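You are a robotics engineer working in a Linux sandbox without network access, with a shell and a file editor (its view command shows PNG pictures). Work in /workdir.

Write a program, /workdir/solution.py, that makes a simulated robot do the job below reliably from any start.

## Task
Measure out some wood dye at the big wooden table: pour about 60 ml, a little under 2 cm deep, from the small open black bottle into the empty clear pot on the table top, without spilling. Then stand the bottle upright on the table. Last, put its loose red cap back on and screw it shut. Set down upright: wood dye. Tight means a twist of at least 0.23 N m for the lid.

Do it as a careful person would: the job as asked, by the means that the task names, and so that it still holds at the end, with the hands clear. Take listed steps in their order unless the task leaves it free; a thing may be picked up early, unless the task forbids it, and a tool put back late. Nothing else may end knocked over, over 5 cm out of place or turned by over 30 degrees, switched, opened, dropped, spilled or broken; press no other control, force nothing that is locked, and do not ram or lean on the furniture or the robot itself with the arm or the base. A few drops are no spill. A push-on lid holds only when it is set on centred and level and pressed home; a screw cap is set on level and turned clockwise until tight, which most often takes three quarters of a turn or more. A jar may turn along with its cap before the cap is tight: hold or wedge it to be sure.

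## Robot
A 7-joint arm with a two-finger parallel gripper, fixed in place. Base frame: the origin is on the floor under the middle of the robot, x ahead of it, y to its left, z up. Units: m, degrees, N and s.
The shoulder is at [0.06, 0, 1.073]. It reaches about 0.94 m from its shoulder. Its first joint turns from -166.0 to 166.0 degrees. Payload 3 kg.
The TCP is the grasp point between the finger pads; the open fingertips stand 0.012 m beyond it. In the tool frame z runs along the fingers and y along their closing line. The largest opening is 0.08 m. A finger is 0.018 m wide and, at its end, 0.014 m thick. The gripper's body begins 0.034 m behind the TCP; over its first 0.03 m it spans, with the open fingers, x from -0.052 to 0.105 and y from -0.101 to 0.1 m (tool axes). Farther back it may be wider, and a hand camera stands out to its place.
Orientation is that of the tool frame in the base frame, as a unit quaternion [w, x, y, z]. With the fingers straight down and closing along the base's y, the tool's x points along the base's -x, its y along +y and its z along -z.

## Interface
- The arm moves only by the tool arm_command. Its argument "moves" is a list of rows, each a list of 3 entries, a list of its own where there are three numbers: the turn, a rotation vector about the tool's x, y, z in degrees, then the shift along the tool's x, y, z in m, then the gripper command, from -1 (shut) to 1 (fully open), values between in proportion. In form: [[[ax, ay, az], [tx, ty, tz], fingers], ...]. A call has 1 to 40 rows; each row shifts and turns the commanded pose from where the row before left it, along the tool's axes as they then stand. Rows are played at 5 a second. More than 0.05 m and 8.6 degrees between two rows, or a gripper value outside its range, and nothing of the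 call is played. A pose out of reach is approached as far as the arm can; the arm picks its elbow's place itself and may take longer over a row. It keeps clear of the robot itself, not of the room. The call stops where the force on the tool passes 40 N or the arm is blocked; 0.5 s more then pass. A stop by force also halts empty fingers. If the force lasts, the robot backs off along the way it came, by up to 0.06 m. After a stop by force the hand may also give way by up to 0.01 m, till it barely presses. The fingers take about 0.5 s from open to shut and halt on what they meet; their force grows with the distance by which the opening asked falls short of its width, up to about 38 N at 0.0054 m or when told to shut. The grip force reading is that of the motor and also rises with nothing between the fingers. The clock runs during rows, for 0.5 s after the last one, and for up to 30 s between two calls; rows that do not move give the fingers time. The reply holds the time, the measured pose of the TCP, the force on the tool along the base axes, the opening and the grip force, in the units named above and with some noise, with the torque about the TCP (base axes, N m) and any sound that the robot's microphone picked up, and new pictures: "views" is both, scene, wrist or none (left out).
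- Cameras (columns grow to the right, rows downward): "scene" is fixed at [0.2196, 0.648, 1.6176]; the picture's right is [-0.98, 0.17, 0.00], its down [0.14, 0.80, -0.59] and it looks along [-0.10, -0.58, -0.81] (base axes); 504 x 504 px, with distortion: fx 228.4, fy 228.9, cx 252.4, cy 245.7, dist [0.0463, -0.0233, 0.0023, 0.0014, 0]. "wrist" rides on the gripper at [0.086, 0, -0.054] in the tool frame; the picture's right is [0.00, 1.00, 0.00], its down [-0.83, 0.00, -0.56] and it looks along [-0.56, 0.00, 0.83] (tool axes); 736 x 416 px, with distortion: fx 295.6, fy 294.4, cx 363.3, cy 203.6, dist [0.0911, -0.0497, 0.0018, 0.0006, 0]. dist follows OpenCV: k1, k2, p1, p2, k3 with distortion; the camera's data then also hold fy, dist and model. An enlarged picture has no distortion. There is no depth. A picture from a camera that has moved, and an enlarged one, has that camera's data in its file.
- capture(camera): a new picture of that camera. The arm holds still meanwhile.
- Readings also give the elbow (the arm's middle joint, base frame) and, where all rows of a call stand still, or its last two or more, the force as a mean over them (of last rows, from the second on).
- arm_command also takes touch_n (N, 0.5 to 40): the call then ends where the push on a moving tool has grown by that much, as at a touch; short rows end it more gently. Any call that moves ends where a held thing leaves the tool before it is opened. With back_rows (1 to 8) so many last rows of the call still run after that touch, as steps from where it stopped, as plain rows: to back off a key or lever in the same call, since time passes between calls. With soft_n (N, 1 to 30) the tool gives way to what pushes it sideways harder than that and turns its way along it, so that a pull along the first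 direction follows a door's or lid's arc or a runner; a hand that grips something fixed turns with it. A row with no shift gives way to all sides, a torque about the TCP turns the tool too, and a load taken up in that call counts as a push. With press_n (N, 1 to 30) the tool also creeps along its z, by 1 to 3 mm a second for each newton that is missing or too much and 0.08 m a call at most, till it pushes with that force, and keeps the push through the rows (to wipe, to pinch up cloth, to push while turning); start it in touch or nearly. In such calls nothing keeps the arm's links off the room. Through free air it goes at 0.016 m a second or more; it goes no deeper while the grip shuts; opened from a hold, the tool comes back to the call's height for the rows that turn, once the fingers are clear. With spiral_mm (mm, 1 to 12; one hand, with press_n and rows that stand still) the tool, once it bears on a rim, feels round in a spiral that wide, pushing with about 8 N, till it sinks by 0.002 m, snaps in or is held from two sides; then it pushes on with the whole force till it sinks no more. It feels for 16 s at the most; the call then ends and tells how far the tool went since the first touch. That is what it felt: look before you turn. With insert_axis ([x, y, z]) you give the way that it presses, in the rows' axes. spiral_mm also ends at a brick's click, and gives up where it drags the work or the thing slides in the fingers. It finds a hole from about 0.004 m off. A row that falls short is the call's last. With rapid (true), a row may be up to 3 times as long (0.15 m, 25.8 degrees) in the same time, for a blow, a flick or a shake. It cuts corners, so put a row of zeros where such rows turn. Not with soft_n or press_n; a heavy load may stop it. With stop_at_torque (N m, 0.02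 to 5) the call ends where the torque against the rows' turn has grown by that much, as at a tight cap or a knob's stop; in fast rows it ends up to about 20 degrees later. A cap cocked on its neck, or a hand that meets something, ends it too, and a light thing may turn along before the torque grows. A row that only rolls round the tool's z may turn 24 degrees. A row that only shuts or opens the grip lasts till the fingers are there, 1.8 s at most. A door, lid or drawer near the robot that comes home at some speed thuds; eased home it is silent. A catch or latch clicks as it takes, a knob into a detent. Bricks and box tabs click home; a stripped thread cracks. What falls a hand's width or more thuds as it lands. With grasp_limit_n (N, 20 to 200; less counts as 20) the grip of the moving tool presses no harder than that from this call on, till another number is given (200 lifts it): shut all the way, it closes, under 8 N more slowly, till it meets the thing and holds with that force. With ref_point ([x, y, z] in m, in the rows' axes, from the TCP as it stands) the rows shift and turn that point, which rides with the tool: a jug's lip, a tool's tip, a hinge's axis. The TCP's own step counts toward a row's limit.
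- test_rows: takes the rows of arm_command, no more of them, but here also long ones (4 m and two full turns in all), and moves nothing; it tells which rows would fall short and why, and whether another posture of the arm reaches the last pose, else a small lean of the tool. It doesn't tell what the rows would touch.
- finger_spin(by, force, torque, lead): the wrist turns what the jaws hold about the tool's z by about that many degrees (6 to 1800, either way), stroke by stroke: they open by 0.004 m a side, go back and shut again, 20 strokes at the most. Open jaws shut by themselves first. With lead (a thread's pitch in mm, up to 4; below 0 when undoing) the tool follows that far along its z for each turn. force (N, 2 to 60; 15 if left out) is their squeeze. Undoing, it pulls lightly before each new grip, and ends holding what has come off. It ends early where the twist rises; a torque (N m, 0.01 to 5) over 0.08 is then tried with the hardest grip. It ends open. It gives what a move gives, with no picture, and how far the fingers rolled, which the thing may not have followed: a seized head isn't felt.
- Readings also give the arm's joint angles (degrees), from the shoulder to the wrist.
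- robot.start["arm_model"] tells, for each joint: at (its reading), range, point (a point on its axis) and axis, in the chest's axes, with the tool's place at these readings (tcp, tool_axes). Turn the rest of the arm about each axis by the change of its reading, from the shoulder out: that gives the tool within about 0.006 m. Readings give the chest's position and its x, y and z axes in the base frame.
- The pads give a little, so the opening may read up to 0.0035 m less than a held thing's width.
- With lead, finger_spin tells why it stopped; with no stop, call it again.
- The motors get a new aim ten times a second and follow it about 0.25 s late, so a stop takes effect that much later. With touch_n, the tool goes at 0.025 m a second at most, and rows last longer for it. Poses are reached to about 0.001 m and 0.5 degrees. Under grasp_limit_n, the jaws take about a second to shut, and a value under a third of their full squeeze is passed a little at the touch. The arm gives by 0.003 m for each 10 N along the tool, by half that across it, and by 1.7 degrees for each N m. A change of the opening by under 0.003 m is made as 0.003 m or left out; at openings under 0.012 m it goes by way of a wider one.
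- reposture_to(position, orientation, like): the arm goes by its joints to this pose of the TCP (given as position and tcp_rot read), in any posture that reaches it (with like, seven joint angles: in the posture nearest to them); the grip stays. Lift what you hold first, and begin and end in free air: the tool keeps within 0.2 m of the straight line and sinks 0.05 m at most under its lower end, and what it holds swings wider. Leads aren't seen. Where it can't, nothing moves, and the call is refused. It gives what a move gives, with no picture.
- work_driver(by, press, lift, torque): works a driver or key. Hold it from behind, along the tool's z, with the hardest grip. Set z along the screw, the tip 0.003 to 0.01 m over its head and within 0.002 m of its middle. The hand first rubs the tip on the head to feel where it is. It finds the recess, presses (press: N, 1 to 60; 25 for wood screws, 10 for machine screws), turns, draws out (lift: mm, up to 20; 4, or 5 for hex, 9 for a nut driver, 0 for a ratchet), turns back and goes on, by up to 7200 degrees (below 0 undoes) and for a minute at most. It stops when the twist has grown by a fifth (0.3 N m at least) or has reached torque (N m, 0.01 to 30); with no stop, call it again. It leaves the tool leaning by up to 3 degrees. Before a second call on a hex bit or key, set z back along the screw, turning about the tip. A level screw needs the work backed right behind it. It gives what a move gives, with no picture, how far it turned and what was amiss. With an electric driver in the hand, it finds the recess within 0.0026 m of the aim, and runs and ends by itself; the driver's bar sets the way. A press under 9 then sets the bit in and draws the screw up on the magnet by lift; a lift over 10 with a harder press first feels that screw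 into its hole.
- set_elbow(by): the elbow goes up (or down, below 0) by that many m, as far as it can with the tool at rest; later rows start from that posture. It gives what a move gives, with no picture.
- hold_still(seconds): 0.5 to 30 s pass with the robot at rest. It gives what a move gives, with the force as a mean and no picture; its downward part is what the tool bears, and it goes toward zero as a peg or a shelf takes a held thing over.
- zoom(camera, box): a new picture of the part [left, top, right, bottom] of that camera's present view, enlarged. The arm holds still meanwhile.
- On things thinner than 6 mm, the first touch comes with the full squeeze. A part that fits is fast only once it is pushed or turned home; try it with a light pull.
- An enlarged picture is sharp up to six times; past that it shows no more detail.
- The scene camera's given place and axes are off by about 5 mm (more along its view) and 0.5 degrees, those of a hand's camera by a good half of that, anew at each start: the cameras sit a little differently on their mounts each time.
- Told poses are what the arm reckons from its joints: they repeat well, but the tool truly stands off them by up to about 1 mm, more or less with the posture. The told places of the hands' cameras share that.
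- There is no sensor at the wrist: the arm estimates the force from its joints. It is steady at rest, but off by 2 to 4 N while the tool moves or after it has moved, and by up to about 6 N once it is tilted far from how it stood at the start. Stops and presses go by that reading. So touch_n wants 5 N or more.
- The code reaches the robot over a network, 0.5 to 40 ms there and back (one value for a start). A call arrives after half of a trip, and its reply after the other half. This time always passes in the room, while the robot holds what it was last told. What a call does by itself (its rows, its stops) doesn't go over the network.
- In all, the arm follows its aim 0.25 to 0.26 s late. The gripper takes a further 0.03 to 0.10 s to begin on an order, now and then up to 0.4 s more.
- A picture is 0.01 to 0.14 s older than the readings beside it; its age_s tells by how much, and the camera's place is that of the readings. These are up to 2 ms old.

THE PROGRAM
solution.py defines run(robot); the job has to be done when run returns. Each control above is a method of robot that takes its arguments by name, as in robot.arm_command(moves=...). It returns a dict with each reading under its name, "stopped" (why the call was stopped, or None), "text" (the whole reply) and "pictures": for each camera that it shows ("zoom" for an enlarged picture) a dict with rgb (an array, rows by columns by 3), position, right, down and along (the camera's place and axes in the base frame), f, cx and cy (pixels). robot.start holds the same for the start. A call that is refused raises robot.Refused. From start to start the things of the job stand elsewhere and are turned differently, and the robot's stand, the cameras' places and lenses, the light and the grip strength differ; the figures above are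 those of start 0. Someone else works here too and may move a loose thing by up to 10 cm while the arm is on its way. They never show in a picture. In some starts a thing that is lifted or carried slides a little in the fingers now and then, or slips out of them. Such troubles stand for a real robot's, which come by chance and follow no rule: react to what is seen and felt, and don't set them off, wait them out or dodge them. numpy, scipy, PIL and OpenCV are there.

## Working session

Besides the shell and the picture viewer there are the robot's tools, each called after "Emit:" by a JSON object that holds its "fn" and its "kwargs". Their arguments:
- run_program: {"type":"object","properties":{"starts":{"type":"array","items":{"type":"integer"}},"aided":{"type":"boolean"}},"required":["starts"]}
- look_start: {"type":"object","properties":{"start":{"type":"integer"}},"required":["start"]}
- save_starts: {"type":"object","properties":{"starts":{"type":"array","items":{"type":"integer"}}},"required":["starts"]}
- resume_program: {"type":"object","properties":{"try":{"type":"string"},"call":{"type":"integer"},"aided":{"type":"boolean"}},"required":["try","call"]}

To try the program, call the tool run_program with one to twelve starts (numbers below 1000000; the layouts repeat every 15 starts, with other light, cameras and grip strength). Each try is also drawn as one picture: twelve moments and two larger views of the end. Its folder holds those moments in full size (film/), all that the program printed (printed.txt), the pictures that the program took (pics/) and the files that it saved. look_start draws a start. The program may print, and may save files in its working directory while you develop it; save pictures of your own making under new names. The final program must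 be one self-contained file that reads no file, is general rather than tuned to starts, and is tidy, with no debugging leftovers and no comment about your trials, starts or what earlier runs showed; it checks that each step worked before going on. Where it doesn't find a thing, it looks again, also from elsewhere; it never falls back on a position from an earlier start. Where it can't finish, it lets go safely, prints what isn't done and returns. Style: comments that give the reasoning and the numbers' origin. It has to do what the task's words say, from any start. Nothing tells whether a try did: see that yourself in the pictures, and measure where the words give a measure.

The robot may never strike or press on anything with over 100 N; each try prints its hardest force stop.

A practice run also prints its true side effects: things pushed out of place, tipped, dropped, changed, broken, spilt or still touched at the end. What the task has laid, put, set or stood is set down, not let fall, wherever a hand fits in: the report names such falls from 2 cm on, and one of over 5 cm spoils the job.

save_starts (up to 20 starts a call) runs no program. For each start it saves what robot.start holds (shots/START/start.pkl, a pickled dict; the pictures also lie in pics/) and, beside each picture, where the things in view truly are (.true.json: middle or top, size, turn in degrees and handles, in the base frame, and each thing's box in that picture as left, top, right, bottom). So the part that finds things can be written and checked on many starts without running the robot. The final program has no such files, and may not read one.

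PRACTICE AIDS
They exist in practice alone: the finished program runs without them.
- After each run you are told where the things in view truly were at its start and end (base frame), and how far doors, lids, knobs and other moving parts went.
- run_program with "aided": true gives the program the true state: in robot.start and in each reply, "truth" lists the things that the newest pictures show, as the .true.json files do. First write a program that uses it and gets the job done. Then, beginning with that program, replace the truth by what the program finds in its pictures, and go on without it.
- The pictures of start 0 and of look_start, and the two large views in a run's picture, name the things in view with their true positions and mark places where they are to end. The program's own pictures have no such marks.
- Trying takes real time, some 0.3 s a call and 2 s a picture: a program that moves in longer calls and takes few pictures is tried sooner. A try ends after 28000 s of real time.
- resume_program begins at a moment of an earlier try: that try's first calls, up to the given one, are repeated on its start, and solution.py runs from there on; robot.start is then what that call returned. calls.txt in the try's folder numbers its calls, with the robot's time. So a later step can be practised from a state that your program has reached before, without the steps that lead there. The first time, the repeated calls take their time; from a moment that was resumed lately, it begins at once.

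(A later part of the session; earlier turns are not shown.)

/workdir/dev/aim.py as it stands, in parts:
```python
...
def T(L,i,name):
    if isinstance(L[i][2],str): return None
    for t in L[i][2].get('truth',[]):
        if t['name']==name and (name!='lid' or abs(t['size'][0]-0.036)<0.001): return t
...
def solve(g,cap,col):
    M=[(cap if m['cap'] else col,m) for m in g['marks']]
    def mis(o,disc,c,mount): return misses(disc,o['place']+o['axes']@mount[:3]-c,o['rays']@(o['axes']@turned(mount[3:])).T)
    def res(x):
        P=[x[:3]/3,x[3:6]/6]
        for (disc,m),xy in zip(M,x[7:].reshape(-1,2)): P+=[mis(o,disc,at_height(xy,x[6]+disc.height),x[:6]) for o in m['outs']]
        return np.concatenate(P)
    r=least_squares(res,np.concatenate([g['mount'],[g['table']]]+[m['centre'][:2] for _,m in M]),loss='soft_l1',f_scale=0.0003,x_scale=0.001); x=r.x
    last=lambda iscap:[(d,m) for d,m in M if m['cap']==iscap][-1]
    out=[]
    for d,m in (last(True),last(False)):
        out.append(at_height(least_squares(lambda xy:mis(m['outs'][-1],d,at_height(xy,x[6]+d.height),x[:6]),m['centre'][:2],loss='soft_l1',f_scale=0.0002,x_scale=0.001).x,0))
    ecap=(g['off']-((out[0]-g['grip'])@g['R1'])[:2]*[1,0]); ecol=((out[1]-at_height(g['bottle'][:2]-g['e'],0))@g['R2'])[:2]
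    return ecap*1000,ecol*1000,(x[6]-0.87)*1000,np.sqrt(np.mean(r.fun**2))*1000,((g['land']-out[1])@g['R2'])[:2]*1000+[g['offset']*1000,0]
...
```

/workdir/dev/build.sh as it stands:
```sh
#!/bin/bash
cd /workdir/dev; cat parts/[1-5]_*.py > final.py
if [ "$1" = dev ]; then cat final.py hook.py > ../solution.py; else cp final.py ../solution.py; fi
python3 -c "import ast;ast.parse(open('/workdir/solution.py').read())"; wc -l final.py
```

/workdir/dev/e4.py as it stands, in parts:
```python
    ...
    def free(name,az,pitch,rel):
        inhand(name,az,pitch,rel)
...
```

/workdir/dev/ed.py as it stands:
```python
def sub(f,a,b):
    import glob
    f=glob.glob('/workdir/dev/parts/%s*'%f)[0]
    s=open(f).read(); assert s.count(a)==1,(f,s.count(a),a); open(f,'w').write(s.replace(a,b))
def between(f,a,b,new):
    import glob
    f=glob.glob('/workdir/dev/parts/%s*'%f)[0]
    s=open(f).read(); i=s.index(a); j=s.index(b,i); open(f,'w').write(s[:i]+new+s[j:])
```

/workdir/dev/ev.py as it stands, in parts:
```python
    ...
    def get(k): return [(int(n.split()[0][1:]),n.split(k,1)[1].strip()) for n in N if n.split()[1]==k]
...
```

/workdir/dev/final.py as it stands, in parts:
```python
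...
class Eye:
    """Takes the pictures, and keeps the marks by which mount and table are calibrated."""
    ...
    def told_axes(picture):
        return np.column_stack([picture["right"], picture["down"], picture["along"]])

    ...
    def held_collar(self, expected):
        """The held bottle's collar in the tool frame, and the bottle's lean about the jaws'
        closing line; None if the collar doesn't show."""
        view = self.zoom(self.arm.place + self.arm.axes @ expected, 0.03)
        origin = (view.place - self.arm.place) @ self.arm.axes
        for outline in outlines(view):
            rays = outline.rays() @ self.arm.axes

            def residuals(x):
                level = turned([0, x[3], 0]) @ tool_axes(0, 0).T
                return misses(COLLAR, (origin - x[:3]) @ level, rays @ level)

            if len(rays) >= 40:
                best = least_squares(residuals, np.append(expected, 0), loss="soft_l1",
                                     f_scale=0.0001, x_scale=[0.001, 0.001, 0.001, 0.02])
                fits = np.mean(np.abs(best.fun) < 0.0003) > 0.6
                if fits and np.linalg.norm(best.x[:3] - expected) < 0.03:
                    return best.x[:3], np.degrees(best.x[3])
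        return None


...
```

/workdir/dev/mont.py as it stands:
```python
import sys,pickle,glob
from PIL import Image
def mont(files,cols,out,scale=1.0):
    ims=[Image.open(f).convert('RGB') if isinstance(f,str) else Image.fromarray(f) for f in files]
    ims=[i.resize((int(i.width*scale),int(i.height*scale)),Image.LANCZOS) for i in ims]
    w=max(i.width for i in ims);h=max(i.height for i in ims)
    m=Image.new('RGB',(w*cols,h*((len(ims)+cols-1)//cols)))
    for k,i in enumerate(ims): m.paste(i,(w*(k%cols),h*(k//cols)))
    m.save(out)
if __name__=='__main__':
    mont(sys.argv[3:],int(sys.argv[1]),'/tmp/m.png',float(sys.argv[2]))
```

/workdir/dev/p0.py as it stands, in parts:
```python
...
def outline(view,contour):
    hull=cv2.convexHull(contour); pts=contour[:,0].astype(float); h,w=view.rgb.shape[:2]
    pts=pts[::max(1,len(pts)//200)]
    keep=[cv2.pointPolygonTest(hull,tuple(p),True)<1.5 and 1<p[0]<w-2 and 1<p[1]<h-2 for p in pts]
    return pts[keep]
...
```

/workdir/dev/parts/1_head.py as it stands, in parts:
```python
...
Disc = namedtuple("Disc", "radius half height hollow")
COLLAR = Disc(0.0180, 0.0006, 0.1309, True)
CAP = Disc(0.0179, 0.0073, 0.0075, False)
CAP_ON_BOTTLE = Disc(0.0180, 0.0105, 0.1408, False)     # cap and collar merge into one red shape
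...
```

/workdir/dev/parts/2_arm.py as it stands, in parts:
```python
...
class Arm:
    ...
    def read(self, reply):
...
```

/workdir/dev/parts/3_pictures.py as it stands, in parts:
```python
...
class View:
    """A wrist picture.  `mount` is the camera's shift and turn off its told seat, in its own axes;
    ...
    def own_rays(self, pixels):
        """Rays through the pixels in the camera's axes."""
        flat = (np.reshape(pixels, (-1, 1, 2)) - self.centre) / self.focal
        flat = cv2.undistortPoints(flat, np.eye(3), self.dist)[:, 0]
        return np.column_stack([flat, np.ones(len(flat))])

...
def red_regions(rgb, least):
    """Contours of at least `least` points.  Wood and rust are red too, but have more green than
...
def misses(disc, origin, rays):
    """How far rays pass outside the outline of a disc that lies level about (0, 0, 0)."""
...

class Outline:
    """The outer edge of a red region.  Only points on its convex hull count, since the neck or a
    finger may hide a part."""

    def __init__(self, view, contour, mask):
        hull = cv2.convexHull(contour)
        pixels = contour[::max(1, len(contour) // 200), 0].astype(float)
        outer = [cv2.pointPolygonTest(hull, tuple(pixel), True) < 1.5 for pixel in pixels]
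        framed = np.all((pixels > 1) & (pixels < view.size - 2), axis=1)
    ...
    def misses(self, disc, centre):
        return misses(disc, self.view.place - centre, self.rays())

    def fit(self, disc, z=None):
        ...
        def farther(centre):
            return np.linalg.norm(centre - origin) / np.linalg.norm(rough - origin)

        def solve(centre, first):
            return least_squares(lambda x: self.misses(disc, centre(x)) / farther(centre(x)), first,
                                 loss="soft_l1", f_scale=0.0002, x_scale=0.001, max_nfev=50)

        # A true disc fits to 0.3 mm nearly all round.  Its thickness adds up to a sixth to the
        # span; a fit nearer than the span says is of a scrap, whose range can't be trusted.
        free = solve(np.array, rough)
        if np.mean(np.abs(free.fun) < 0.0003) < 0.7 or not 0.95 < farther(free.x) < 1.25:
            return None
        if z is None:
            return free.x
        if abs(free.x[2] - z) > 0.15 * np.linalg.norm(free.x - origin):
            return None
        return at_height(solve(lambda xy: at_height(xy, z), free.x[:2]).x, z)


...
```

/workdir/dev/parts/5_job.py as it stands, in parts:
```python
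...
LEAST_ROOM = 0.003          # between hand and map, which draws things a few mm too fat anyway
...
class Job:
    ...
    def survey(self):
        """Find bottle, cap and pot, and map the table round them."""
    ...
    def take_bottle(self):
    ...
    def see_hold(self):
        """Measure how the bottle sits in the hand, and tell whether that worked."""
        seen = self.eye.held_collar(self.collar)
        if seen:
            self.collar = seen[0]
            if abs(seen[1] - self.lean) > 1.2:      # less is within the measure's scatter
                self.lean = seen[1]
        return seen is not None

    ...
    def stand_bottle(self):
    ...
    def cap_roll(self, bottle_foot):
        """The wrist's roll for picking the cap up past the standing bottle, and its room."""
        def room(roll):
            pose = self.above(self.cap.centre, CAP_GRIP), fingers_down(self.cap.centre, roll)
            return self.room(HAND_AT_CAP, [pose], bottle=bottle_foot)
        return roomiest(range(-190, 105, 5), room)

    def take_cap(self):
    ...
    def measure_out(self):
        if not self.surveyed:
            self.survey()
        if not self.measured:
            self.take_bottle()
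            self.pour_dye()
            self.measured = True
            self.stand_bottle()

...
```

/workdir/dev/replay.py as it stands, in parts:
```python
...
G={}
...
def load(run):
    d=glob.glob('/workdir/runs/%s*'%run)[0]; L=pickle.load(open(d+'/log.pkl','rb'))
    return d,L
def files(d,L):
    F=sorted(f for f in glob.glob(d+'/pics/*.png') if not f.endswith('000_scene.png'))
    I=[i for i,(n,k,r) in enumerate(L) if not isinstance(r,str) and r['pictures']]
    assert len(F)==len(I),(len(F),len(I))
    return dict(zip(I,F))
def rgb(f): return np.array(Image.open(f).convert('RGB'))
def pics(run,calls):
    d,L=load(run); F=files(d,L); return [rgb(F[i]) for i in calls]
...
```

```bash
cd /workdir; cat > /tmp/s.py <<'E'
exec(open('/workdir/dev/aim.py').read().split("if __name__")[0])
for run,a,b in (('026_start3',56,68),('026_start4',56,78)):
    d,L=load(run); print(run)
    for i in range(a,b):
        r=L[i][2]; t=T(L,i,'wood dye bottle')
        if 'position' in r: print(i,L[i][0][:6],r['time'],np.array(r['position'])*1000,r['finger_gap'],t and (t['centre'],t['tilt']),(r['stopped'] or '')[:60],r.get('sound') or '')
E
python3 /tmp/s.py; grep "held_collar" runs/026_start4/notes.txt | head -5
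```

```text
026_start3
57 arm_co 54.4 [456.1 475.9 949.9] 0.0581 ([0.458, 0.476, 0.944], 0)  
58 arm_co 55.5 [455.8 475.7 961.6] 0.0581 ([0.458, 0.476, 0.956], 0)  
59 hold_s 56.6 [455.8 475.8 961.4] 0.0581 ([0.458, 0.476, 0.955], 0)  
61 arm_co 58.1 [ 455.9  475.3 1052.4] 0.0 ([0.457, 0.477, 0.944], 0) stopped in row 5: the held thing left the tool; the commande 
62 arm_co 59.2 [ 456.1  475.6 1052.5] 0.0799 ([0.457, 0.477, 0.944], 0)  
63 arm_co 60.6 [ 417.7  465.  1051.9] 0.0799 ([0.457, 0.477, 0.944], 0)  
64 arm_co 61.5 [ 417.6  465.4 1081.6] 0.0799 ([0.457, 0.477, 0.944], 0)  
65 arm_co 62.8 [ 417.6  464.6 1200.7] 0.0799 ([0.457, 0.477, 0.944], 0)  
66 arm_co 63.5 [ 417.5  464.6 1200.3] 0.0799 ([0.457, 0.477, 0.944], 0)  
67 hold_s 64.5 [ 417.5  464.6 1200.2] 0.0799 ([0.457, 0.477, 0.944], 0)  
026_start4
57 arm_co 53.8 [423.1 375.3 949.7] 0.0581 ([0.426, 0.376, 0.944], 0)  
58 arm_co 55.0 [423.  375.7 961.9] 0.0581 ([0.426, 0.376, 0.956], 0)  
59 hold_s 56.0 [423.  375.6 961.6] 0.0581 ([0.426, 0.376, 0.956], 0)  
61 arm_co 59.3 [ 422.8  375.3 1130.3] 0.0581 ([0.425, 0.376, 1.124], 0)  
62 arm_co 60.4 [ 385.4  406.6 1129.9] 0.0581 ([0.387, 0.407, 1.124], 8)  
63 hold_s 61.4 [ 385.7  406.2 1129.7] 0.0581 ([0.387, 0.407, 1.124], 8)  
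65 arm_co 62.4 [ 391.7  408.2 1129.5] 0.0581 ([0.394, 0.409, 1.124], 0)  
66 arm_co 69.8 [392.1 408.2 963.4] 0.0575 ([0.395, 0.409, 0.957], 1)  
67 arm_co 73.3 [392.2 407.4 950.5] 0.0575 ([0.395, 0.408, 0.944], 0) stopped in row 15: the force on the tool changed by as much  
68 arm_co 74.2 [392.2 407.3 950.4] 0.0797 ([0.395, 0.408, 0.944], 0)  
69 arm_co 75.8 [333.7 391.1 951. ] 0.0797 ([0.395, 0.408, 0.944], 0)  
70 hold_s 76.8 [333.9 391.1 950.8] 0.0797 ([0.395, 0.408, 0.944], 0)  
72 arm_co 79.3 [ 333.5  391.9 1200. ] 0.0797 ([0.395, 0.408, 0.944], 0)  
73 arm_co 80.0 [ 333.4  391.9 1199.5] 0.0797 ([0.395, 0.408, 0.944], 0)  
74 hold_s 81.0 [ 333.4  391.9 1199.5] 0.0797 ([0.395, 0.408, 0.944], 0)  
#60 held_collar [54.3  0.1  1.2] 7.881
#64 held_collar [51.  -0.2  2.7] 0.01271
#141 held_collar [51.2 -0.4  2. ] -0.00431
#144 held_collar [51.1 -0.2  2.4] 0.3772
#155 held_collar [51.3 -0.2  2.3] 0.601
```

```bash
cd /workdir; sed -i 's/f_scale=0.0002,x_scale=0.001).x,0))/f_scale=0.0002,x_scale=0.001).x,x[6]+d.height))/; s/at_height(g\[.bottle.\]\[:2\]-g\[.e.\],0)/at_height(g["bottle"][:2]-g["e"],out[1][2])/' dev/aim.py; python3 dev/aim.py '026_*'; grep -h held_collar runs/02[456]*/notes.txt | python3 -c "
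import sys,re,numpy as np
A=[[float(x) for x in re.findall(r'-?\d+\.?\d*(?:e-?\d+)?',l.split('collar')[1])] for l in sys.stdin]
print(sum(not a for a in A),'none of',len(A)); A=np.array([a for a in A if a]); print(np.percentile(A,[0,5,50,95,100],axis=0).round(1)); print(A[np.abs(A[:,3])>1.2])"
python3 - <<'E'
exec(open('/workdir/dev/replay.py').read())
ims=pics('026_start4',[60,64,144])
for im in ims:
    c,m=red_regions(im,100); cv2.drawContours(im,c,-1,(0,255,0),1)
mont(ims,3,'/tmp/m.png',1)
E
```

```text
026_start1 True cap [ 0.26 -0.16] collar [-0.06  0.09] net [ 0.2  -0.07] table 0.1 land [0.36 0.78]
026_start14 True cap [0.42 0.08] collar [-0.38 -0.06] net [0.05 0.02] table 0.1 land [0.11 0.27]
026_start2 True cap [0.48 0.11] collar [-0.22 -0.23] net [ 0.27 -0.12] table -0.5 land [0.24 0.54]
026_start3 True cap [ 0.35 -0.07] collar [0.29 0.8 ] net [0.64 0.74] table 0.3 land [ 0.27 -0.23]
026_start4 True cap [ 0.36 -0.41] collar [ 0.16 -0.73] net [ 0.52 -1.14] table 0.1 land [0.66 0.07]
026_start5 True cap [ 0.56 -0.1 ] collar [0.06 0.06] net [ 0.62 -0.04] table 0.7 land [-0.26 -0.77]
026_start6 False cap [0.58 0.02] collar [-0.3  -0.64] net [ 0.28 -0.62] table -0.8 land [-0.24 -0.51]
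026_start8 True cap [0.49 0.05] collar [ 0.46 -0.2 ] net [ 0.94 -0.16] table 0.0 land [-0.28  0.34]
(0.0179, 0.0073, 0.0075) net [ 0.44 -0.17] [0.27 0.5 ] table -0.01 0.43 rms 0.2141
(0.0179, 0.0077, 0.0079) net [ 0.13 -0.17] [0.27 0.49] table -0.07 0.45 rms 0.2200
(0.0179, 0.0073, 0.008) net [ 0.05 -0.17] [0.27 0.5 ] table -0.07 0.44 rms 0.2083
(0.0177, 0.0077, 0.008) net [-0.04 -0.17] [0.28 0.5 ] table -0.09 0.44 rms 0.2145
(0.0177, 0.0073, 0.008) net [-0.09 -0.18] [0.28 0.5 ] table -0.07 0.44 rms 0.2210
(0.018, 0.0075, 0.0082) net [-0.04 -0.17] [0.27 0.49] table -0.10 0.46 rms 0.2263
0 none of 108
[[50.  -0.8  0.5 -0.2]
 [50.1 -0.6  1.   0. ]
 [50.7 -0.1  2.1  0.6]
 [51.3  1.   2.9  1. ]
 [54.3  1.3  3.   7.9]]
[[54.3    0.1    1.2    7.881]]
```

View /tmp/m.png

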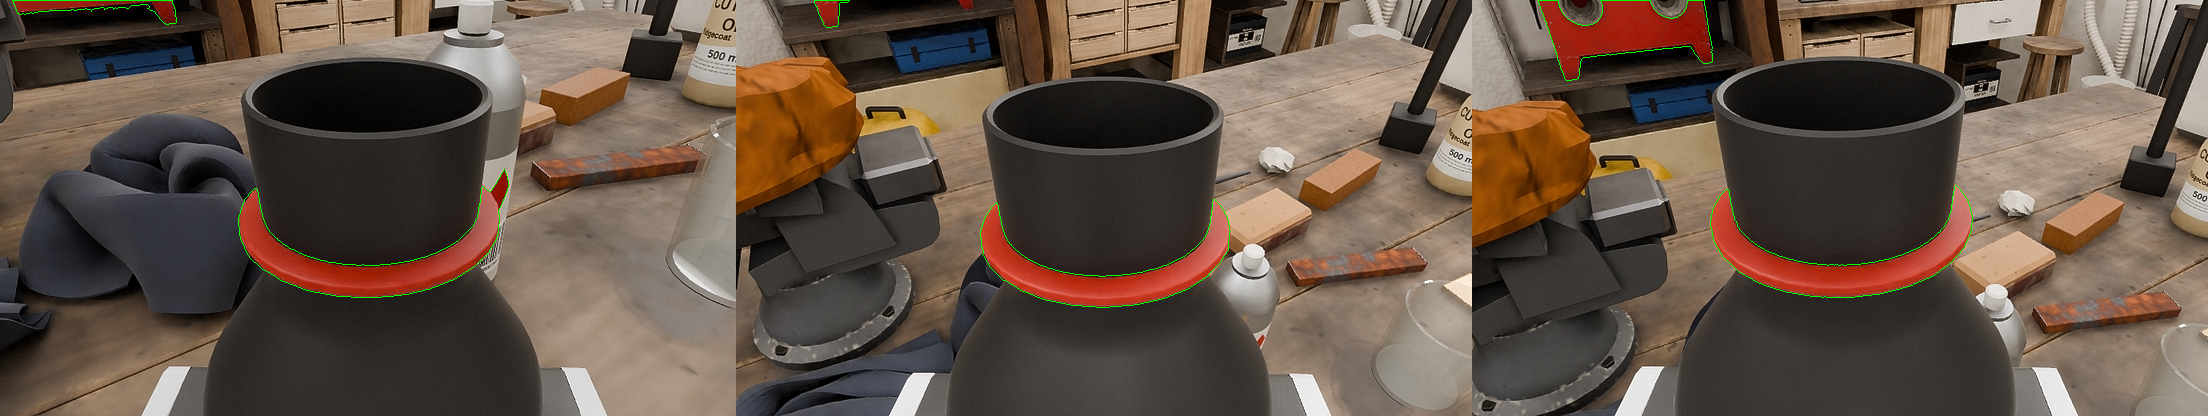

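```bash
cd /workdir; cat > /tmp/e.py <<'E'
exec(open('/workdir/dev/ed.py').read())
sub('1','CAP = Disc(0.0179, 0.0073, 0.0075, False)','CAP = Disc(0.0179, 0.0073, 0.0080, False)')
sub('3','''class Outline:''','''def robust_fit(residuals, first, x_scale=0.001):
    """Least squares for an outline.  A red thing behind the disc may have joined it, so points
    that miss by more than the edge's 0.1 mm of scatter are first damped, then all but dropped."""
    for loss in ("soft_l1", "cauchy"):
        best = least_squares(residuals, first, loss=loss, f_scale=0.0001, x_scale=x_scale, max_nfev=50)
        first = best.x
    return best


class Outline:''')
sub('3','''            return least_squares(lambda x: self.misses(disc, centre(x)) / farther(centre(x)), first,
                                 loss="soft_l1", f_scale=0.0002, x_scale=0.001, max_nfev=50)
''','''            return robust_fit(lambda x: self.misses(disc, centre(x)) / farther(centre(x)), first)
''')
sub('3','''        if z is None:
            return free.x
''','''        self.own_rays = self.own_rays[np.abs(free.fun) < 0.001]
        if z is None:
            return free.x
''')
sub('4','''                best = least_squares(residuals, np.append(expected, 0), loss="soft_l1",
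                                     f_scale=0.0001, x_scale=[0.001, 0.001, 0.001, 0.02])
''','''                best = robust_fit(residuals, np.append(expected, 0), [0.001, 0.001, 0.001, 0.02])
''')
sub('5','''            self.survey()
        self.take_cap()
''','''            self.survey()
        if self.cap_roll(self.bottle.foot)[1] < LEAST_ROOM < self.cap_roll(None)[1]:
            self.take_bottle()      # it stands in the way
            self.stand_bottle()
        self.take_cap()
''')
E
python3 /tmp/e.py; cat > /tmp/s.py <<'E'
exec(open('/workdir/dev/replay.py').read())
import re,time
R=lambda r:Rotation.from_quat(np.roll(r['tcp_rot'],-1)).as_matrix()
num=lambda s:[float(x) for x in re.findall(r'-?\d+\.?\d*(?:e[-+]?\d+)?',s)]
class A: pass
old=G['robust_fit']; last=[]
def rf(*a): r=old(*a); last.append(r); return r
G['robust_fit']=rf
out=[]
for dd in sorted(glob.glob('/workdir/runs/026_*')):
    run=dd.split('/')[-1]; d,L=load(run); F=files(d,L); s=L[0][2]; seat=(s['pictures']['wrist']['position']-np.array(s['position']))@R(s)
    for n in open(d+'/notes.txt'):
        i=int(n.split()[0][1:]); k=n.split()[1]
        if k=='follow' and 'SETBACK' not in n: mount=np.array(num(n.split('table')[1])[1:7])/1000
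        if k=='held_collar':
            r=L[i-1][2]; pic=dict(L[i][2]['pictures']['zoom'],rgb=rgb(F[i])); e=Eye.__new__(Eye); e.arm=A(); e.arm.place=np.array(r['position']); e.arm.axes=R(r)
            e.zoom=lambda *a:View(pic,e.arm.place+R(r)@seat,Eye.told_axes(pic),mount)
            x=e.held_collar(np.array([0.051,0,0.002])); out.append([*(x[0]*1000),x[1],100*np.mean(np.abs(last[-1].fun)<0.0003),100*np.mean(np.abs(last[-1].fun)<0.00015)])
            if run=='026_start4' and i==60: print(out[-1])
print(np.percentile(out,[0,5,50,95,100],axis=0))
E
python3 /tmp/s.py
```

```text
[np.float64(51.2597523574547), np.float64(-0.2501317326673014), np.float64(2.3528444555811623), np.float64(0.2903448695911569), np.float64(91.93548387096774), np.float64(91.93548387096774)]
[[ 50.   -0.7   1.2  -0.   91.9  91.9]
 [ 50.2  -0.5   1.3   0.2  98.4  95.9]
 [ 50.8  -0.1   2.2   0.6  99.3  98.4]
 [ 51.3   0.9   2.9   1.  100.  100. ]
 [ 51.4   0.9   3.    1.1 100.  100. ]]
```

```bash
cd /workdir; cat > /tmp/e.py <<'E'
exec(open('/workdir/dev/ed.py').read())
sub('4','''                    return best.x[:3], np.degrees(best.x[3])
''','''                    return best.x[:3], np.degrees(best.x[3]) - 0.5      # what an upright one reads
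''')
sub('5','abs(seen[1] - self.lean) > 1.2:','abs(seen[1] - self.lean) > 1.0:')
E
python3 /tmp/e.py; dev/build.sh dev
```

```text
1279 final.py
```

Emit:
{"fn": "run_program", "kwargs": {"starts": [101,102,103,104,105,106,107,108,109,110,111,112], "aided": true}}

```text
start 101: the program ran to its end; ended at 412 s after 305 calls; force stops 2, the hardest at 42 N; side effects: none; picture: runs/027_start101/film.png
truly, at the start (base frame, m): wood dye bottle middle [0.442, 0.472, 0.944], turned -78.0 degrees; odds pot middle [0.616, 0.197, 0.912], turned -31.0 degrees; main table top [0.861, 0.387, 0.87], turned -45.0 degrees
truly, at the end (base frame, m): wood dye bottle middle [0.443, 0.481, 0.944], turned 101.0 degrees; odds pot middle [0.616, 0.197, 0.912], turned -31.0 degrees; main table top [0.861, 0.387, 0.87], turned -45.0 degrees; lid middle [0.443, 0.481, 1.014], turned -35.0 degrees; release spray can middle [0.544, 0.403, 0.945], turned -165.0 degrees; work cap middle [0.489, 0.77, 1.076]; rag middle [0.562, 0.573, 0.892], its own corners [[0.623, 0.518, 0.871], [0.5, 0.48, 0.871], [0.5, 0.577, 0.878], [0.649, 0.575, 0.877]], 23% lying open; rag middle [0.38, 0.664, 0.895], its own corners [[0.411, 0.63, 0.871], [0.278, 0.61, 0.878], [0.342, 0.598, 0.924], [0.503, 0.653, 0.876]], 16% lying open; rag middle [0.249, 0.598, 0.872], its own corners [[0.199, 0.699, 0.871], [0.139, 0.611, 0.871], [0.302, 0.5, 0.871], [0.35, 0.593, 0.871]], 100% lying open; round file middle [0.782, 0.499, 0.884], turned -50.0 degrees
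truly, parts that move: bench vice jaw slides from -14 (shut) to 36 (open) mm: 0 at the start, 0 to 0 on the way, 0 at the end
Setback: there is no room for the hand at the bottle.
The pot holds 59 ml.
Done.

start 102: the program ran to its end; ended at 378 s after 339 calls; force stops 0; side effects: none; picture: runs/027_start102/film.png
truly, at the start (base frame, m): wood dye bottle middle [0.68, 0.092, 0.944], turned 169.0 degrees; odds pot middle [0.61, -0.162, 0.912], turned -113.0 degrees; main table top [0.932, -0.285, 0.87], turned -90.0 degrees; rag middle [0.649, 0.296, 0.872], its own corners [[0.685, 0.403, 0.871], [0.58, 0.384, 0.871], [0.617, 0.19, 0.871], [0.717, 0.222, 0.871]], 100% lying open; lid middle [0.63, -0.02, 0.878], turned -180.0 degrees
truly, at the end (base frame, m): wood dye bottle middle [0.631, -0.019, 0.944], turned -80.0 degrees; odds pot middle [0.61, -0.162, 0.912], turned -113.0 degrees; main table top [0.932, -0.285, 0.87], turned -90.0 degrees
truly, parts that move: bench vice jaw slides from -14 (shut) to 36 (open) mm: 0 at the start, 0 to 0 on the way, 0 at the end; bench vice screw turns from -1260 (shut) to 3240 (open) degrees: 0 at the start, 0 to 0 on the way, 0 at the end
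The pot holds 64 ml.
The cap stood on the rim.
Setback: the bottle is not where it was.
Setback: the open bottle is not to be seen.
Setback: the open bottle is not to be seen.
Setback: the open bottle is not to be seen.
Setback: the open bottle is not to be seen.
Not done: putting the cap on; screwing it down; tightening it.

start 103: the program ran to its end; ended at 361 s after 250 calls; force stops 2, the hardest at 41 N; side effects: none; picture: runs/027_start103/film.png
truly, at the start (base frame, m): wood dye bottle middle [0.408, 0.412, 0.944], turned -3.0 degrees; odds pot middle [0.642, 0.178, 0.912], turned 38.0 degrees; main table top [0.896, 0.352, 0.87], turned -45.0 degrees; rag middle [0.284, 0.562, 0.872], its own corners [[0.235, 0.664, 0.871], [0.174, 0.575, 0.871], [0.338, 0.465, 0.871], [0.386, 0.558, 0.871]], 100% lying open; work cap middle [0.525, 0.735, 1.076]; rag middle [0.416, 0.628, 0.895], its own corners [[0.447, 0.594, 0.871], [0.314, 0.575, 0.878], [0.378, 0.562, 0.924], [0.539, 0.617, 0.876]], 16% lying open
truly, at the end (base frame, m): wood dye bottle middle [0.409, 0.421, 0.944], turned -136.0 degrees; odds pot middle [0.642, 0.178, 0.912], turned 38.0 degrees; main table top [0.896, 0.352, 0.87], turned -45.0 degrees; lid middle [0.409, 0.421, 1.014], turned 83.0 degrees; release spray can middle [0.58, 0.368, 0.945], turned -165.0 degrees; work cap middle [0.525, 0.735, 1.076]; rag middle [0.416, 0.628, 0.895], its own corners [[0.447, 0.594, 0.871], [0.314, 0.575, 0.878], [0.378, 0.562, 0.924], [0.539, 0.617, 0.876]], 16% lying open; rag middle [0.284, 0.562, 0.872], its own corners [[0.235, 0.664, 0.871], [0.174, 0.575, 0.871], [0.338, 0.465, 0.871], [0.386, 0.558, 0.871]], 100% lying open; rag middle [0.597, 0.538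, 0.892], its own corners [[0.659, 0.483, 0.871], [0.535, 0.445, 0.871], [0.535, 0.542, 0.878], [0.684, 0.54, 0.877]], 23% lying open; bench vice jaw middle [0.488, 0.801, 1.006], slid to 0.0 (shut -0.014, open 0.036)
truly, parts that move: bench vice jaw slides from -14 (shut) to 36 (open) mm: 0 at the start, 0 to 0 on the way, 0 at the end
The pot holds 59 ml.
Done.

start 104: the program ran to its end; ended at 374 s after 255 calls; force stops 2, the hardest at 43 N; side effects: none; picture: runs/027_start104/film.png
truly, at the start (base frame, m): wood dye bottle middle [0.486, 0.504, 0.944], turned -122.0 degrees; odds pot middle [0.66, 0.232, 0.912], turned -1.0 degrees; main table top [0.896, 0.422, 0.87], turned -45.0 degrees; release spray can middle [0.58, 0.438, 0.945], turned -165.0 degrees; lid middle [0.495, 0.396, 0.878], turned -135.0 degrees
truly, at the end (base frame, m): wood dye bottle middle [0.491, 0.503, 0.944], turned 62.0 degrees; odds pot middle [0.66, 0.232, 0.912], turned -1.0 degrees; main table top [0.896, 0.422, 0.87], turned -45.0 degrees; lid middle [0.491, 0.503, 1.014], turned -32.0 degrees; release spray can middle [0.58, 0.438, 0.945], turned -165.0 degrees; work cap middle [0.525, 0.805, 1.076]; rag middle [0.597, 0.608, 0.892], its own corners [[0.659, 0.553, 0.871], [0.535, 0.515, 0.871], [0.535, 0.612, 0.878], [0.684, 0.611, 0.877]], 23% lying open; rag middle [0.416, 0.699, 0.895], its own corners [[0.447, 0.665, 0.871], [0.314, 0.646, 0.878], [0.378, 0.633, 0.924], [0.539, 0.688, 0.876]], 16% lying open; rag middle [0.285, 0.633, 0.872], its own corners [[0.235, 0.734, 0.871], [0.174, 0.646, 0.871], [0.338, 0.535, 0.871], [0.386, 0.628, 0.871]], 100% lying open; round file middle [0.817, 0.534, 0.884], turned -50.0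 degrees; sanding block middle [0.785, 0.417, 0.886], turned -40.0 degrees
truly, parts that move: bench vice jaw slides from -14 (shut) to 36 (open) mm: 0 at the start, 0 to 0 on the way, 0 at the end
The pot holds 62 ml.
The cap stood on the rim.
Done.

start 105: the program ran to its end; ended at 460 s after 351 calls; force stops 2, the hardest at 42 N; side effects: none; picture: runs/027_start105/film.png
truly, at the start (base frame, m): wood dye bottle middle [0.391, 0.459, 0.944], turned 32.0 degrees; odds pot middle [0.553, 0.246, 0.912], turned 152.0 degrees; main table top [0.861, 0.387, 0.87], turned -45.0 degrees
truly, at the end (base frame, m): wood dye bottle middle [0.371, 0.49, 0.944], turned -133.0 degrees; odds pot middle [0.553, 0.246, 0.912], turned 152.0 degrees; main table top [0.861, 0.387, 0.87], turned -45.0 degrees; lid middle [0.371, 0.49, 1.014], turned 65.0 degrees; release spray can middle [0.544, 0.403, 0.945], turned -165.0 degrees; work cap middle [0.489, 0.77, 1.076]; rag middle [0.38, 0.664, 0.895], its own corners [[0.411, 0.63, 0.871], [0.278, 0.61, 0.878], [0.342, 0.598, 0.924], [0.503, 0.653, 0.876]], 16% lying open; rag middle [0.249, 0.598, 0.872], its own corners [[0.199, 0.699, 0.871], [0.139, 0.611, 0.871], [0.302, 0.5, 0.871], [0.35, 0.593, 0.871]], 100% lying open; rag middle [0.562, 0.573, 0.892], its own corners [[0.623, 0.518, 0.871], [0.5, 0.48, 0.871], [0.5, 0.577, 0.878], [0.649, 0.575, 0.877]], 23% lying open; bench vice jaw middle [0.453, 0.837, 1.006], slid to 0.0 (shut -0.014, open 0.036)
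truly, parts that move: bench vice jaw slides from -14 (shut) to 36 (open) mm: 0 at the start, 0 to 0 on the way, 0 at the end; bench vice screw turns from -1260 (shut) to 3240 (open) degrees: 0 at the start, 0 to 0 on the way, 0 at the end
Setback: there is no room for the hand at the pot.
The pot holds 61 ml.
Done.

start 106: the program ran to its end; ended at 368 s after 246 calls; force stops 2, the hardest at 43 N; side effects: none; picture: runs/027_start106/film.png
truly, at the start (base frame, m): wood dye bottle middle [0.419, 0.495, 0.944], turned -177.0 degrees; odds pot middle [0.618, 0.26, 0.912], turned 33.0 degrees; main table top [0.861, 0.458, 0.87], turned -45.0 degrees
truly, at the end (base frame, m): wood dye bottle middle [0.389, 0.531, 0.944], turned 15.0 degrees; odds pot middle [0.618, 0.26, 0.912], turned 33.0 degrees; main table top [0.861, 0.458, 0.87], turned -45.0 degrees; lid middle [0.389, 0.531, 1.014], turned 60.0 degrees; release spray can middle [0.544, 0.474, 0.945], turned -165.0 degrees; work cap middle [0.489, 0.841, 1.076]; rag middle [0.38, 0.734, 0.895], its own corners [[0.411, 0.701, 0.871], [0.278, 0.681, 0.878], [0.342, 0.668, 0.924], [0.503, 0.723, 0.876]], 16% lying open; rag middle [0.562, 0.644, 0.892], its own corners [[0.623, 0.589, 0.871], [0.5, 0.551, 0.871], [0.5, 0.648, 0.878], [0.649, 0.646, 0.877]], 23% lying open; rag middle [0.249, 0.668, 0.872], its own corners [[0.199, 0.77, 0.871], [0.139, 0.681, 0.871], [0.302, 0.571, 0.871], [0.35, 0.664, 0.871]], 100% lying open; bench vice jaw middle [0.453, 0.907, 1.006], slid to 0.0 (shut -0.014, open 0.036)
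truly, parts that move: bench vice jaw slides from -14 (shut) to 36 (open) mm: 0 at the start, 0 to 0 on the way, 0 at the end
The pot holds 63 ml.
Done.

start 107: the program ran to its end; ended at 392 s after 282 calls; force stops 2, the hardest at 40 N; side effects: none; picture: runs/027_start107/film.png
truly, at the start (base frame, m): wood dye bottle middle [0.517, 0.538, 0.944], turned -65.0 degrees; odds pot middle [0.675, 0.302, 0.912], turned -172.0 degrees; main table top [0.932, 0.458, 0.87], turned -45.0 degrees
truly, at the end (base frame, m): wood dye bottle middle [0.52, 0.535, 0.944], turned 125.0 degrees; odds pot middle [0.675, 0.302, 0.912], turned -172.0 degrees; main table top [0.932, 0.458, 0.87], turned -45.0 degrees; lid middle [0.52, 0.535, 1.014], turned -32.0 degrees; release spray can middle [0.615, 0.474, 0.945], turned -165.0 degrees; work cap middle [0.56, 0.841, 1.076]; rag middle [0.633, 0.644, 0.892], its own corners [[0.694, 0.589, 0.871], [0.57, 0.551, 0.871], [0.57, 0.648, 0.878], [0.719, 0.646, 0.877]], 23% lying open; rag middle [0.451, 0.734, 0.895], its own corners [[0.482, 0.701, 0.871], [0.349, 0.681, 0.878], [0.413, 0.668, 0.924], [0.574, 0.723, 0.876]], 16% lying open; rag middle [0.32, 0.668, 0.872], its own corners [[0.27, 0.77, 0.871], [0.209, 0.681, 0.871], [0.373, 0.571, 0.871], [0.421, 0.664, 0.871]], 100% lying open; round file middle [0.852, 0.569, 0.884], turned -50.0 degrees; sanding block middle [0.82, 0.453, 0.886], turned -40.0 degrees
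truly, parts that move: bench vice jaw slides from -14 (shut) to 36 (open) mm: 0 at the start, 0 to 0 on the way, 0 at the end; bench vice screw turns from -1260 (shut) to 3240 (open) degrees: 0 at the start, 0 to 0 on the way, 0 at the end
The pot holds 62 ml.
The cap stood on the rim.
The cap stood on the rim.
The cap stood on the rim.
Done.

start 108: the program ran to its end; ended at 554 s after 423 calls; force stops 2, the hardest at 42 N; side effects: none; picture: runs/027_start108/film.png
truly, at the start (base frame, m): wood dye bottle middle [0.458, 0.477, 0.944], turned -177.0 degrees; odds pot middle [0.61, 0.265, 0.912], turned -18.0 degrees; main table top [0.896, 0.422, 0.87], turned -45.0 degrees
truly, at the end (base frame, m): wood dye bottle middle [0.458, 0.507, 0.944], turned 19.0 degrees; odds pot middle [0.61, 0.265, 0.912], turned -18.0 degrees; main table top [0.896, 0.422, 0.87], turned -45.0 degrees; lid middle [0.458, 0.507, 1.014], turned -12.0 degrees; release spray can middle [0.58, 0.438, 0.945], turned -165.0 degrees; work cap middle [0.525, 0.805, 1.076]; rag middle [0.597, 0.608, 0.892], its own corners [[0.659, 0.553, 0.871], [0.535, 0.515, 0.871], [0.535, 0.612, 0.878], [0.684, 0.611, 0.877]], 23% lying open; rag middle [0.416, 0.699, 0.895], its own corners [[0.447, 0.665, 0.871], [0.314, 0.646, 0.878], [0.378, 0.633, 0.924], [0.539, 0.688, 0.876]], 16% lying open; rag middle [0.285, 0.633, 0.872], its own corners [[0.235, 0.734, 0.871], [0.174, 0.646, 0.871], [0.338, 0.535, 0.871], [0.386, 0.628, 0.871]], 100% lying open
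truly, parts that move: bench vice jaw slides from -14 (shut) to 36 (open) mm: 0 at the start, 0 to 0 on the way, 0 at the end
Setback: there is no room for the hand at the bottle.
Setback: the bottle has slid in the fingers.
Setback: there is no room for the hand at the bottle.
The pot holds 62 ml.
Done.

start 109: the program ran to its end; ended at 519 s after 372 calls; force stops 2, the hardest at 41 N; side effects: none; picture: runs/027_start109/film.png
truly, at the start (base frame, m): wood dye bottle middle [0.426, 0.376, 0.944], turned 113.0 degrees; odds pot middle [0.623, 0.202, 0.912], turned -12.0 degrees; main table top [0.896, 0.352, 0.87], turned -45.0 degrees; lid middle [0.495, 0.325, 0.878], turned -135.0 degrees; release spray can middle [0.58, 0.368, 0.945], turned -165.0 degrees
truly, at the end (base frame, m): wood dye bottle middle [0.387, 0.423, 0.944], turned -18.0 degrees; odds pot middle [0.623, 0.202, 0.912], turned -12.0 degrees; main table top [0.896, 0.352, 0.87], turned -45.0 degrees; lid middle [0.387, 0.423, 1.014], turned 85.0 degrees; release spray can middle [0.58, 0.368, 0.945], turned -165.0 degrees; work cap middle [0.525, 0.735, 1.076]; rag middle [0.416, 0.628, 0.895], its own corners [[0.447, 0.594, 0.871], [0.314, 0.575, 0.878], [0.378, 0.562, 0.924], [0.539, 0.617, 0.876]], 16% lying open; rag middle [0.285, 0.562, 0.872], its own corners [[0.235, 0.663, 0.871], [0.174, 0.575, 0.871], [0.338, 0.465, 0.871], [0.386, 0.558, 0.871]], 100% lying open; rag middle [0.597, 0.538, 0.892], its own corners [[0.659, 0.483, 0.871], [0.535, 0.444, 0.871], [0.535, 0.541, 0.878], [0.684, 0.54, 0.877]], 23% lying open; bench vice jaw middle [0.489, 0.801, 1.006], slid to 0.0 (shut -0.014, open 0.036)
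truly, parts that move: bench vice jaw slides from -14 (shut) to 36 (open) mm: 0 at the start, 0 to 0 on the way, 0 at the end
The pot holds 55 ml.
The cap stood on the rim.
The cap stood on the rim.
The cap stood on the rim.
The cap stood on the rim.
The cap stood on the rim.
The cap stood on the rim.
Setback: the cap does not go on the neck.
The cap stood on the rim.
The cap stood on the rim.
The cap stood on the rim.
Done.

start 110: the program ran to its end; ended at 386 s after 272 calls; force stops 2, the hardest at 42 N; side effects: none; picture: runs/027_start110/film.png
truly, at the start (base frame, m): wood dye bottle middle [0.434, 0.451, 0.944], turned 23.0 degrees; odds pot middle [0.616, 0.261, 0.912], turned -37.0 degrees; main table top [0.896, 0.423, 0.87], turned -45.0 degrees
truly, at the end (base frame, m): wood dye bottle middle [0.428, 0.475, 0.944], turned -159.0 degrees; odds pot middle [0.616, 0.261, 0.912], turned -37.0 degrees; main table top [0.896, 0.423, 0.87], turned -45.0 degrees; lid middle [0.428, 0.475, 1.014], turned 32.0 degrees; release spray can middle [0.58, 0.439, 0.945], turned -165.0 degrees; work cap middle [0.525, 0.805, 1.076]; rag middle [0.597, 0.609, 0.892], its own corners [[0.659, 0.553, 0.871], [0.535, 0.515, 0.871], [0.535, 0.612, 0.878], [0.684, 0.611, 0.877]], 23% lying open; rag middle [0.416, 0.699, 0.895], its own corners [[0.447, 0.665, 0.871], [0.314, 0.646, 0.878], [0.378, 0.633, 0.924], [0.539, 0.688, 0.876]], 16% lying open; rag middle [0.284, 0.633, 0.872], its own corners [[0.235, 0.734, 0.871], [0.174, 0.646, 0.871], [0.338, 0.535, 0.871], [0.386, 0.628, 0.871]], 100% lying open; bench vice jaw middle [0.488, 0.872, 1.006], slid to 0.0 (shut -0.014, open 0.036)
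truly, parts that move: bench vice jaw slides from -14 (shut) to 36 (open) mm: 0 at the start, 0 to 0 on the way, 0 at the end
The pot holds 57 ml.
Done.

start 111: the program ran to its end; ended at 372 s after 263 calls; force stops 2, the hardest at 42 N; side effects: none; picture: runs/027_start111/film.png
truly, at the start (base frame, m): wood dye bottle middle [0.385, 0.489, 0.944], turned -164.0 degrees; odds pot middle [0.61, 0.272, 0.912], turned -38.0 degrees; main table top [0.896, 0.422, 0.87], turned -45.0 degrees
truly, at the end (base frame, m): wood dye bottle middle [0.394, 0.498, 0.944], turned 12.0 degrees; odds pot middle [0.61, 0.272, 0.912], turned -38.0 degrees; main table top [0.896, 0.422, 0.87], turned -45.0 degrees; lid middle [0.394, 0.498, 1.014], turned 27.0 degrees; release spray can middle [0.58, 0.438, 0.945], turned -165.0 degrees; work cap middle [0.525, 0.805, 1.076]; rag middle [0.416, 0.699, 0.895], its own corners [[0.447, 0.665, 0.871], [0.314, 0.646, 0.878], [0.378, 0.633, 0.924], [0.539, 0.688, 0.876]], 16% lying open; rag middle [0.285, 0.633, 0.872], its own corners [[0.235, 0.734, 0.871], [0.174, 0.646, 0.871], [0.338, 0.535, 0.871], [0.386, 0.628, 0.871]], 100% lying open; rag middle [0.597, 0.608, 0.892], its own corners [[0.659, 0.553, 0.871], [0.535, 0.515, 0.871], [0.535, 0.612, 0.878], [0.684, 0.611, 0.877]], 23% lying open; bench vice jaw middle [0.489, 0.872, 1.006], slid to 0.0 (shut -0.014, open 0.036)
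truly, parts that move: bench vice jaw slides from -14 (shut) to 36 (open) mm: 0 at the start, 0 to 0 on the way, 0 at the end
The pot holds 62 ml.
Done.

start 112: the program ran to its end; ended at 379 s after 335 calls; force stops 0; side effects: none; picture: runs/027_start112/film.png
truly, at the start (base frame, m): wood dye bottle middle [0.402, 0.431, 0.944], turned 84.0 degrees; odds pot middle [0.582, 0.228, 0.912], turned 24.0 degrees; main table top [0.861, 0.387, 0.87], turned -45.0 degrees; release spray can middle [0.544, 0.403, 0.945], turned -165.0 degrees; work cap middle [0.49, 0.77, 1.076]; lid middle [0.46, 0.361, 0.878], turned -135.0 degrees; rag middle [0.249, 0.597, 0.872], its own corners [[0.2, 0.699, 0.871], [0.139, 0.611, 0.871], [0.302, 0.5, 0.871], [0.35, 0.593, 0.871]], 100% lying open; rag middle [0.38, 0.664, 0.895], its own corners [[0.411, 0.63, 0.871], [0.279, 0.61, 0.878], [0.342, 0.598, 0.924], [0.504, 0.652, 0.876]], 16% lying open
truly, at the end (base frame, m): wood dye bottle middle [0.459, 0.36, 0.944], turned -173.0 degrees; odds pot middle [0.582, 0.228, 0.912], turned 24.0 degrees; main table top [0.861, 0.387, 0.87], turned -45.0 degrees; lid middle [0.459, 0.36, 1.016], turned -138.0 degrees; rag middle [0.249, 0.597, 0.872], its own corners [[0.2, 0.699, 0.871], [0.139, 0.611, 0.871], [0.302, 0.5, 0.871], [0.35, 0.593, 0.871]], 100% lying open
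truly, parts that move: bench vice jaw slides from -14 (shut) to 36 (open) mm: 0 at the start, 0 to 0 on the way, 0 at the end
The pot holds 60 ml.
The cap stood on the rim.
Setback: the bottle is not where it was.
Setback: the open bottle is not to be seen.
Setback: the open bottle is not to be seen.
Setback: the open bottle is not to be seen.
Setback: the open bottle is not to be seen.
Not done: putting the cap on; screwing it down; tightening it.
```

```bash
cd /workdir; python3 dev/ev.py 027 | cut -c1-260; python3 dev/aim.py '027_*' | head -13; cat > /tmp/s.py <<'E'
exec(open('/workdir/dev/aim.py').read().split("if __name__")[0])
for run in ('027_start102','027_start112'):
    d,L=load(run); N=open(d+'/notes.txt').read().splitlines(); j=[int(n.split()[0][1:]) for n in N if n.split()[1]=='seat_cap'][0]; print(run)
    for i in range(j-1,j+7):
        r=L[i][2]; t=T(L,i,'wood dye bottle'); c=T(L,i,'lid')
        if 'position' in r: print(i,L[i][0][:6],np.array(r['position'])*1000,r['contact_force'],t and (t['centre'],t['tilt']),c and (c['centre'],c['tilt'],c['yaw']),(r['stopped'] or '')[:40],r.get('sound') or '')
E
python3 /tmp/s.py
```

```text
027_start101 | ml 29.2@81.34/81.39 59.4@84.65/84.53 | rip 1.6 4.0 12.2 max 4.0 | seat 0.1535 | total [246, 259, 259] | twist 0.14 0.16
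027_start102 | ml 17.6@83.18/82.87 63.6@87.37/87.46 | rip 2.5 2.8 8.4 max 2.8 | seat 0.158 the | total [] | twist  | #210 follow SETBACK the bottle is not where it was | #210 seat_cap SETBACK the bottle is not where it was | #248 survey SETBACK the open bottle
027_start103 | ml 21.7@85.72/85.66 58.7@89.98/89.94 | rip 3.5 3.3 9.4 max 3.5 | seat 0.1533 | total [245, 257, 258] | twist 0.18 0.15
027_start104 | ml 28.6@83.36/83.41 62.2@86.81/86.66 | rip 2.6 4.0 10.9 max 4.1 | seat 0.163 0.1535 | total [245, 259, 258] | twist 0.20 0.21
027_start105 | ml 22.4@83.32/83.21 60.8@87.23/87.33 | rip 5.1 5.4 13.0 max 5.4 | seat 0.1531 | total [244, 256, 257] | twist 0.16 0.19 | #83 pour_dye SETBACK there is no room for the hand at the pot
027_start106 | ml 29.2@83.16/83.04 62.9@86.35/86.25 | rip 2.9 3.2 15.4 max 5.3 | seat 0.1537 | total [245, 257, 258] | twist 0.23 0.15
027_start107 | ml 29.9@83.44/83.61 62.2@86.88/86.74 | rip 2.6 4.7 8.8 max 4.7 | seat 0.162 0.1619 0.162 0.1524 | total [246, 257, 258] | twist 0.16 0.16
027_start108 | ml 18.9@85.67/85.66 62.2@90.29/90.22 | rip 2.4 2.5 10.1 max 2.6 | seat 0.1536 | total [245, 258, 259] | twist 0.15 0.17 | #175 pour_dye SETBACK the bottle has slid in the fingers
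027_start109 | ml 12.8@81.58/81.53 55.1@86.43/86.43 | rip 3.0 3.3 6.3 max 3.3 | seat 0.1636 0.1639 0.1637 0.1638 0.1639 0.1636 0.1626 0.1626 0.1626 0.1533 | total [246, 256, 257] | twist 0.16 0.20
027_start110 | ml 17.6@85.14/85.16 57.2@89.88/89.84 | rip 3.4 3.6 6.4 max 3.6 | seat 0.1535 | total [244, 258, 257] | twist 0.14 0.14
027_start111 | ml 38.3@83.19/83.38 61.5@85.81/85.85 | rip 3.7 9.8 15.0 max 9.8 | seat 0.1537 | total [246, 258, 258] | twist 0.23 0.17
027_start112 | ml 15.5@83.52/83.54 60.1@88.3/88.13 | rip 2.0 2.2 7.9 max 2.3 | seat 0.1578 the | total [] | twist  | #210 follow SETBACK the bottle is not where it was | #210 seat_cap SETBACK the bottle is not where it was | #247 survey SETBACK the open bottle
027_start101 True cap [ 0.   -0.18] collar [-0.09  0.33] net [-0.09  0.15] table 0.0 land [-0.02 -0.39]
027_start102 False cap [ 0.2  -0.03] collar [-0.21 -0.08] net [-0.01 -0.11] table -0.1 land [-0.32 -0.8 ]
027_start103 True cap [-0.54  0.16] collar [-0.67 -0.61] net [-1.21 -0.45] table -0.8 land [-0.5   0.93]
027_start104 False cap [0.13 0.01] collar [0.12 0.35] net [0.25 0.36] table 0.3 land [0.45 0.81]
027_start105 True cap [-0.29 -0.24] collar [ 0.6  -0.21] net [ 0.32 -0.45] table 0.2 land [ 0.33 -0.25]
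027_start106 True cap [0.54 0.14] collar [-0.11 -1.13] net [ 0.43 -0.99] table -0.4 land [-0.87  0.17]
027_start107 False cap [ 0.7  -0.05] collar [-0.62  0.35] net [0.08 0.3 ] table -0.5 land [0.53 0.7 ]
027_start108 True cap [0.21 0.07] collar [0.28 0.44] net [0.49 0.5 ] table -0.1 land [-0.    0.05]
027_start109 False cap [0.15 0.36] collar [-1.01 -2.16] net [-0.86 -1.8 ] table -1.3 land [0.53 0.32]
027_start110 True cap [ 0.2  -0.23] collar [-0.07  0.56] net [0.13 0.32] table 0.3 land [-0.   -0.26]
027_start111 True cap [ 0.38 -0.06] collar [-0.23  0.62] net [0.14 0.56] table -0.2 land [-0.51  0.42]
027_start112 False cap [-0.18  0.11] collar [-0.79  0.09] net [-0.97  0.19] table 0.1 land [0.04 0.43]
(0.0179, 0.0073, 0.008) net [-0.11 -0.12] [0.55 0.67] table -0.19 0.45 rms 0.2500
027_start102
206 arm_co [ 624.1   95.6 1036.2] [0.8, -1.8, 3.0] ([0.625, 0.095, 0.944], 0) ([0.625, 0.096, 1.025], 0, 74.0)  
207 arm_co [ 624.    95.7 1027.9] [0.1, -0.1, 1.8] ([0.625, 0.096, 0.944], 0) ([0.625, 0.096, 1.017], 0, 74.0) stopped in row 13: the force on the tool 
208 arm_co [ 625.3   94.7 1045.6] [0.3, -0.3, -2.4] ([0.626, 0.095, 0.962], 0) ([0.626, 0.095, 1.034], 0, 74.0)  
209 hold_s [ 625.2   94.7 1045.5] [0.2, -0.2, -2.3] ([0.626, 0.095, 0.962], 0) ([0.626, 0.095, 1.034], 0, 74.0)  
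211 arm_co [ 624.9   94.6 1073.6] [0.0, 0.1, -2.3] ([0.625, 0.095, 0.99], 0) ([0.625, 0.095, 1.062], 0, 74.0)  
212 arm_co [ 631.2  -20.4 1073.5] [-0.2, 2.0, -0.8] ([0.631, -0.02, 0.99], 0) ([0.631, -0.02, 1.062], 0, 178.0)  
213 arm_co [ 631.   -19.9 1028.1] [-1.6, -0.5, 2.2] ([0.631, -0.019, 0.944], 0) ([0.631, -0.019, 1.017], 0, 178.0) stopped in row 11: the force on the tool 
027_start112
206 arm_co [ 387.6  441.2 1036.5] [1.2, 0.6, 0.1] ([0.388, 0.442, 0.944], 0) ([0.388, 0.441, 1.025], 0, 119.0)  
207 arm_co [ 387.8  441.4 1027.9] [1.3, 0.1, 0.9] ([0.388, 0.441, 0.944], 0) ([0.388, 0.441, 1.017], 0, 119.0) stopped in row 13: the force on the tool 
208 arm_co [ 387.4  441.2 1045.9] [0.9, 0.5, -2.0] ([0.388, 0.441, 0.962], 0) ([0.388, 0.441, 1.035], 0, 119.0)  
209 hold_s [ 387.5  441.3 1045.8] [1.0, 0.6, -2.1] ([0.388, 0.441, 0.962], 0) ([0.388, 0.441, 1.035], 0, 119.0)  
211 arm_co [ 387.5  441.2 1076.3] [1.2, 0.5, -1.5] ([0.388, 0.441, 0.992], 0) ([0.388, 0.441, 1.065], 0, 119.0)  
212 arm_co [ 459.7  360.2 1075.8] [0.1, 0.2, -1.7] ([0.459, 0.36, 0.992], 0) ([0.46, 0.36, 1.065], 0, -137.0)  
213 arm_co [ 459.2  360.6 1028. ] [0.2, 0.0, 0.7] ([0.459, 0.361, 0.944], 0) ([0.459, 0.361, 1.017], 0, -138.0) stopped in row 12: the force on the tool 
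```

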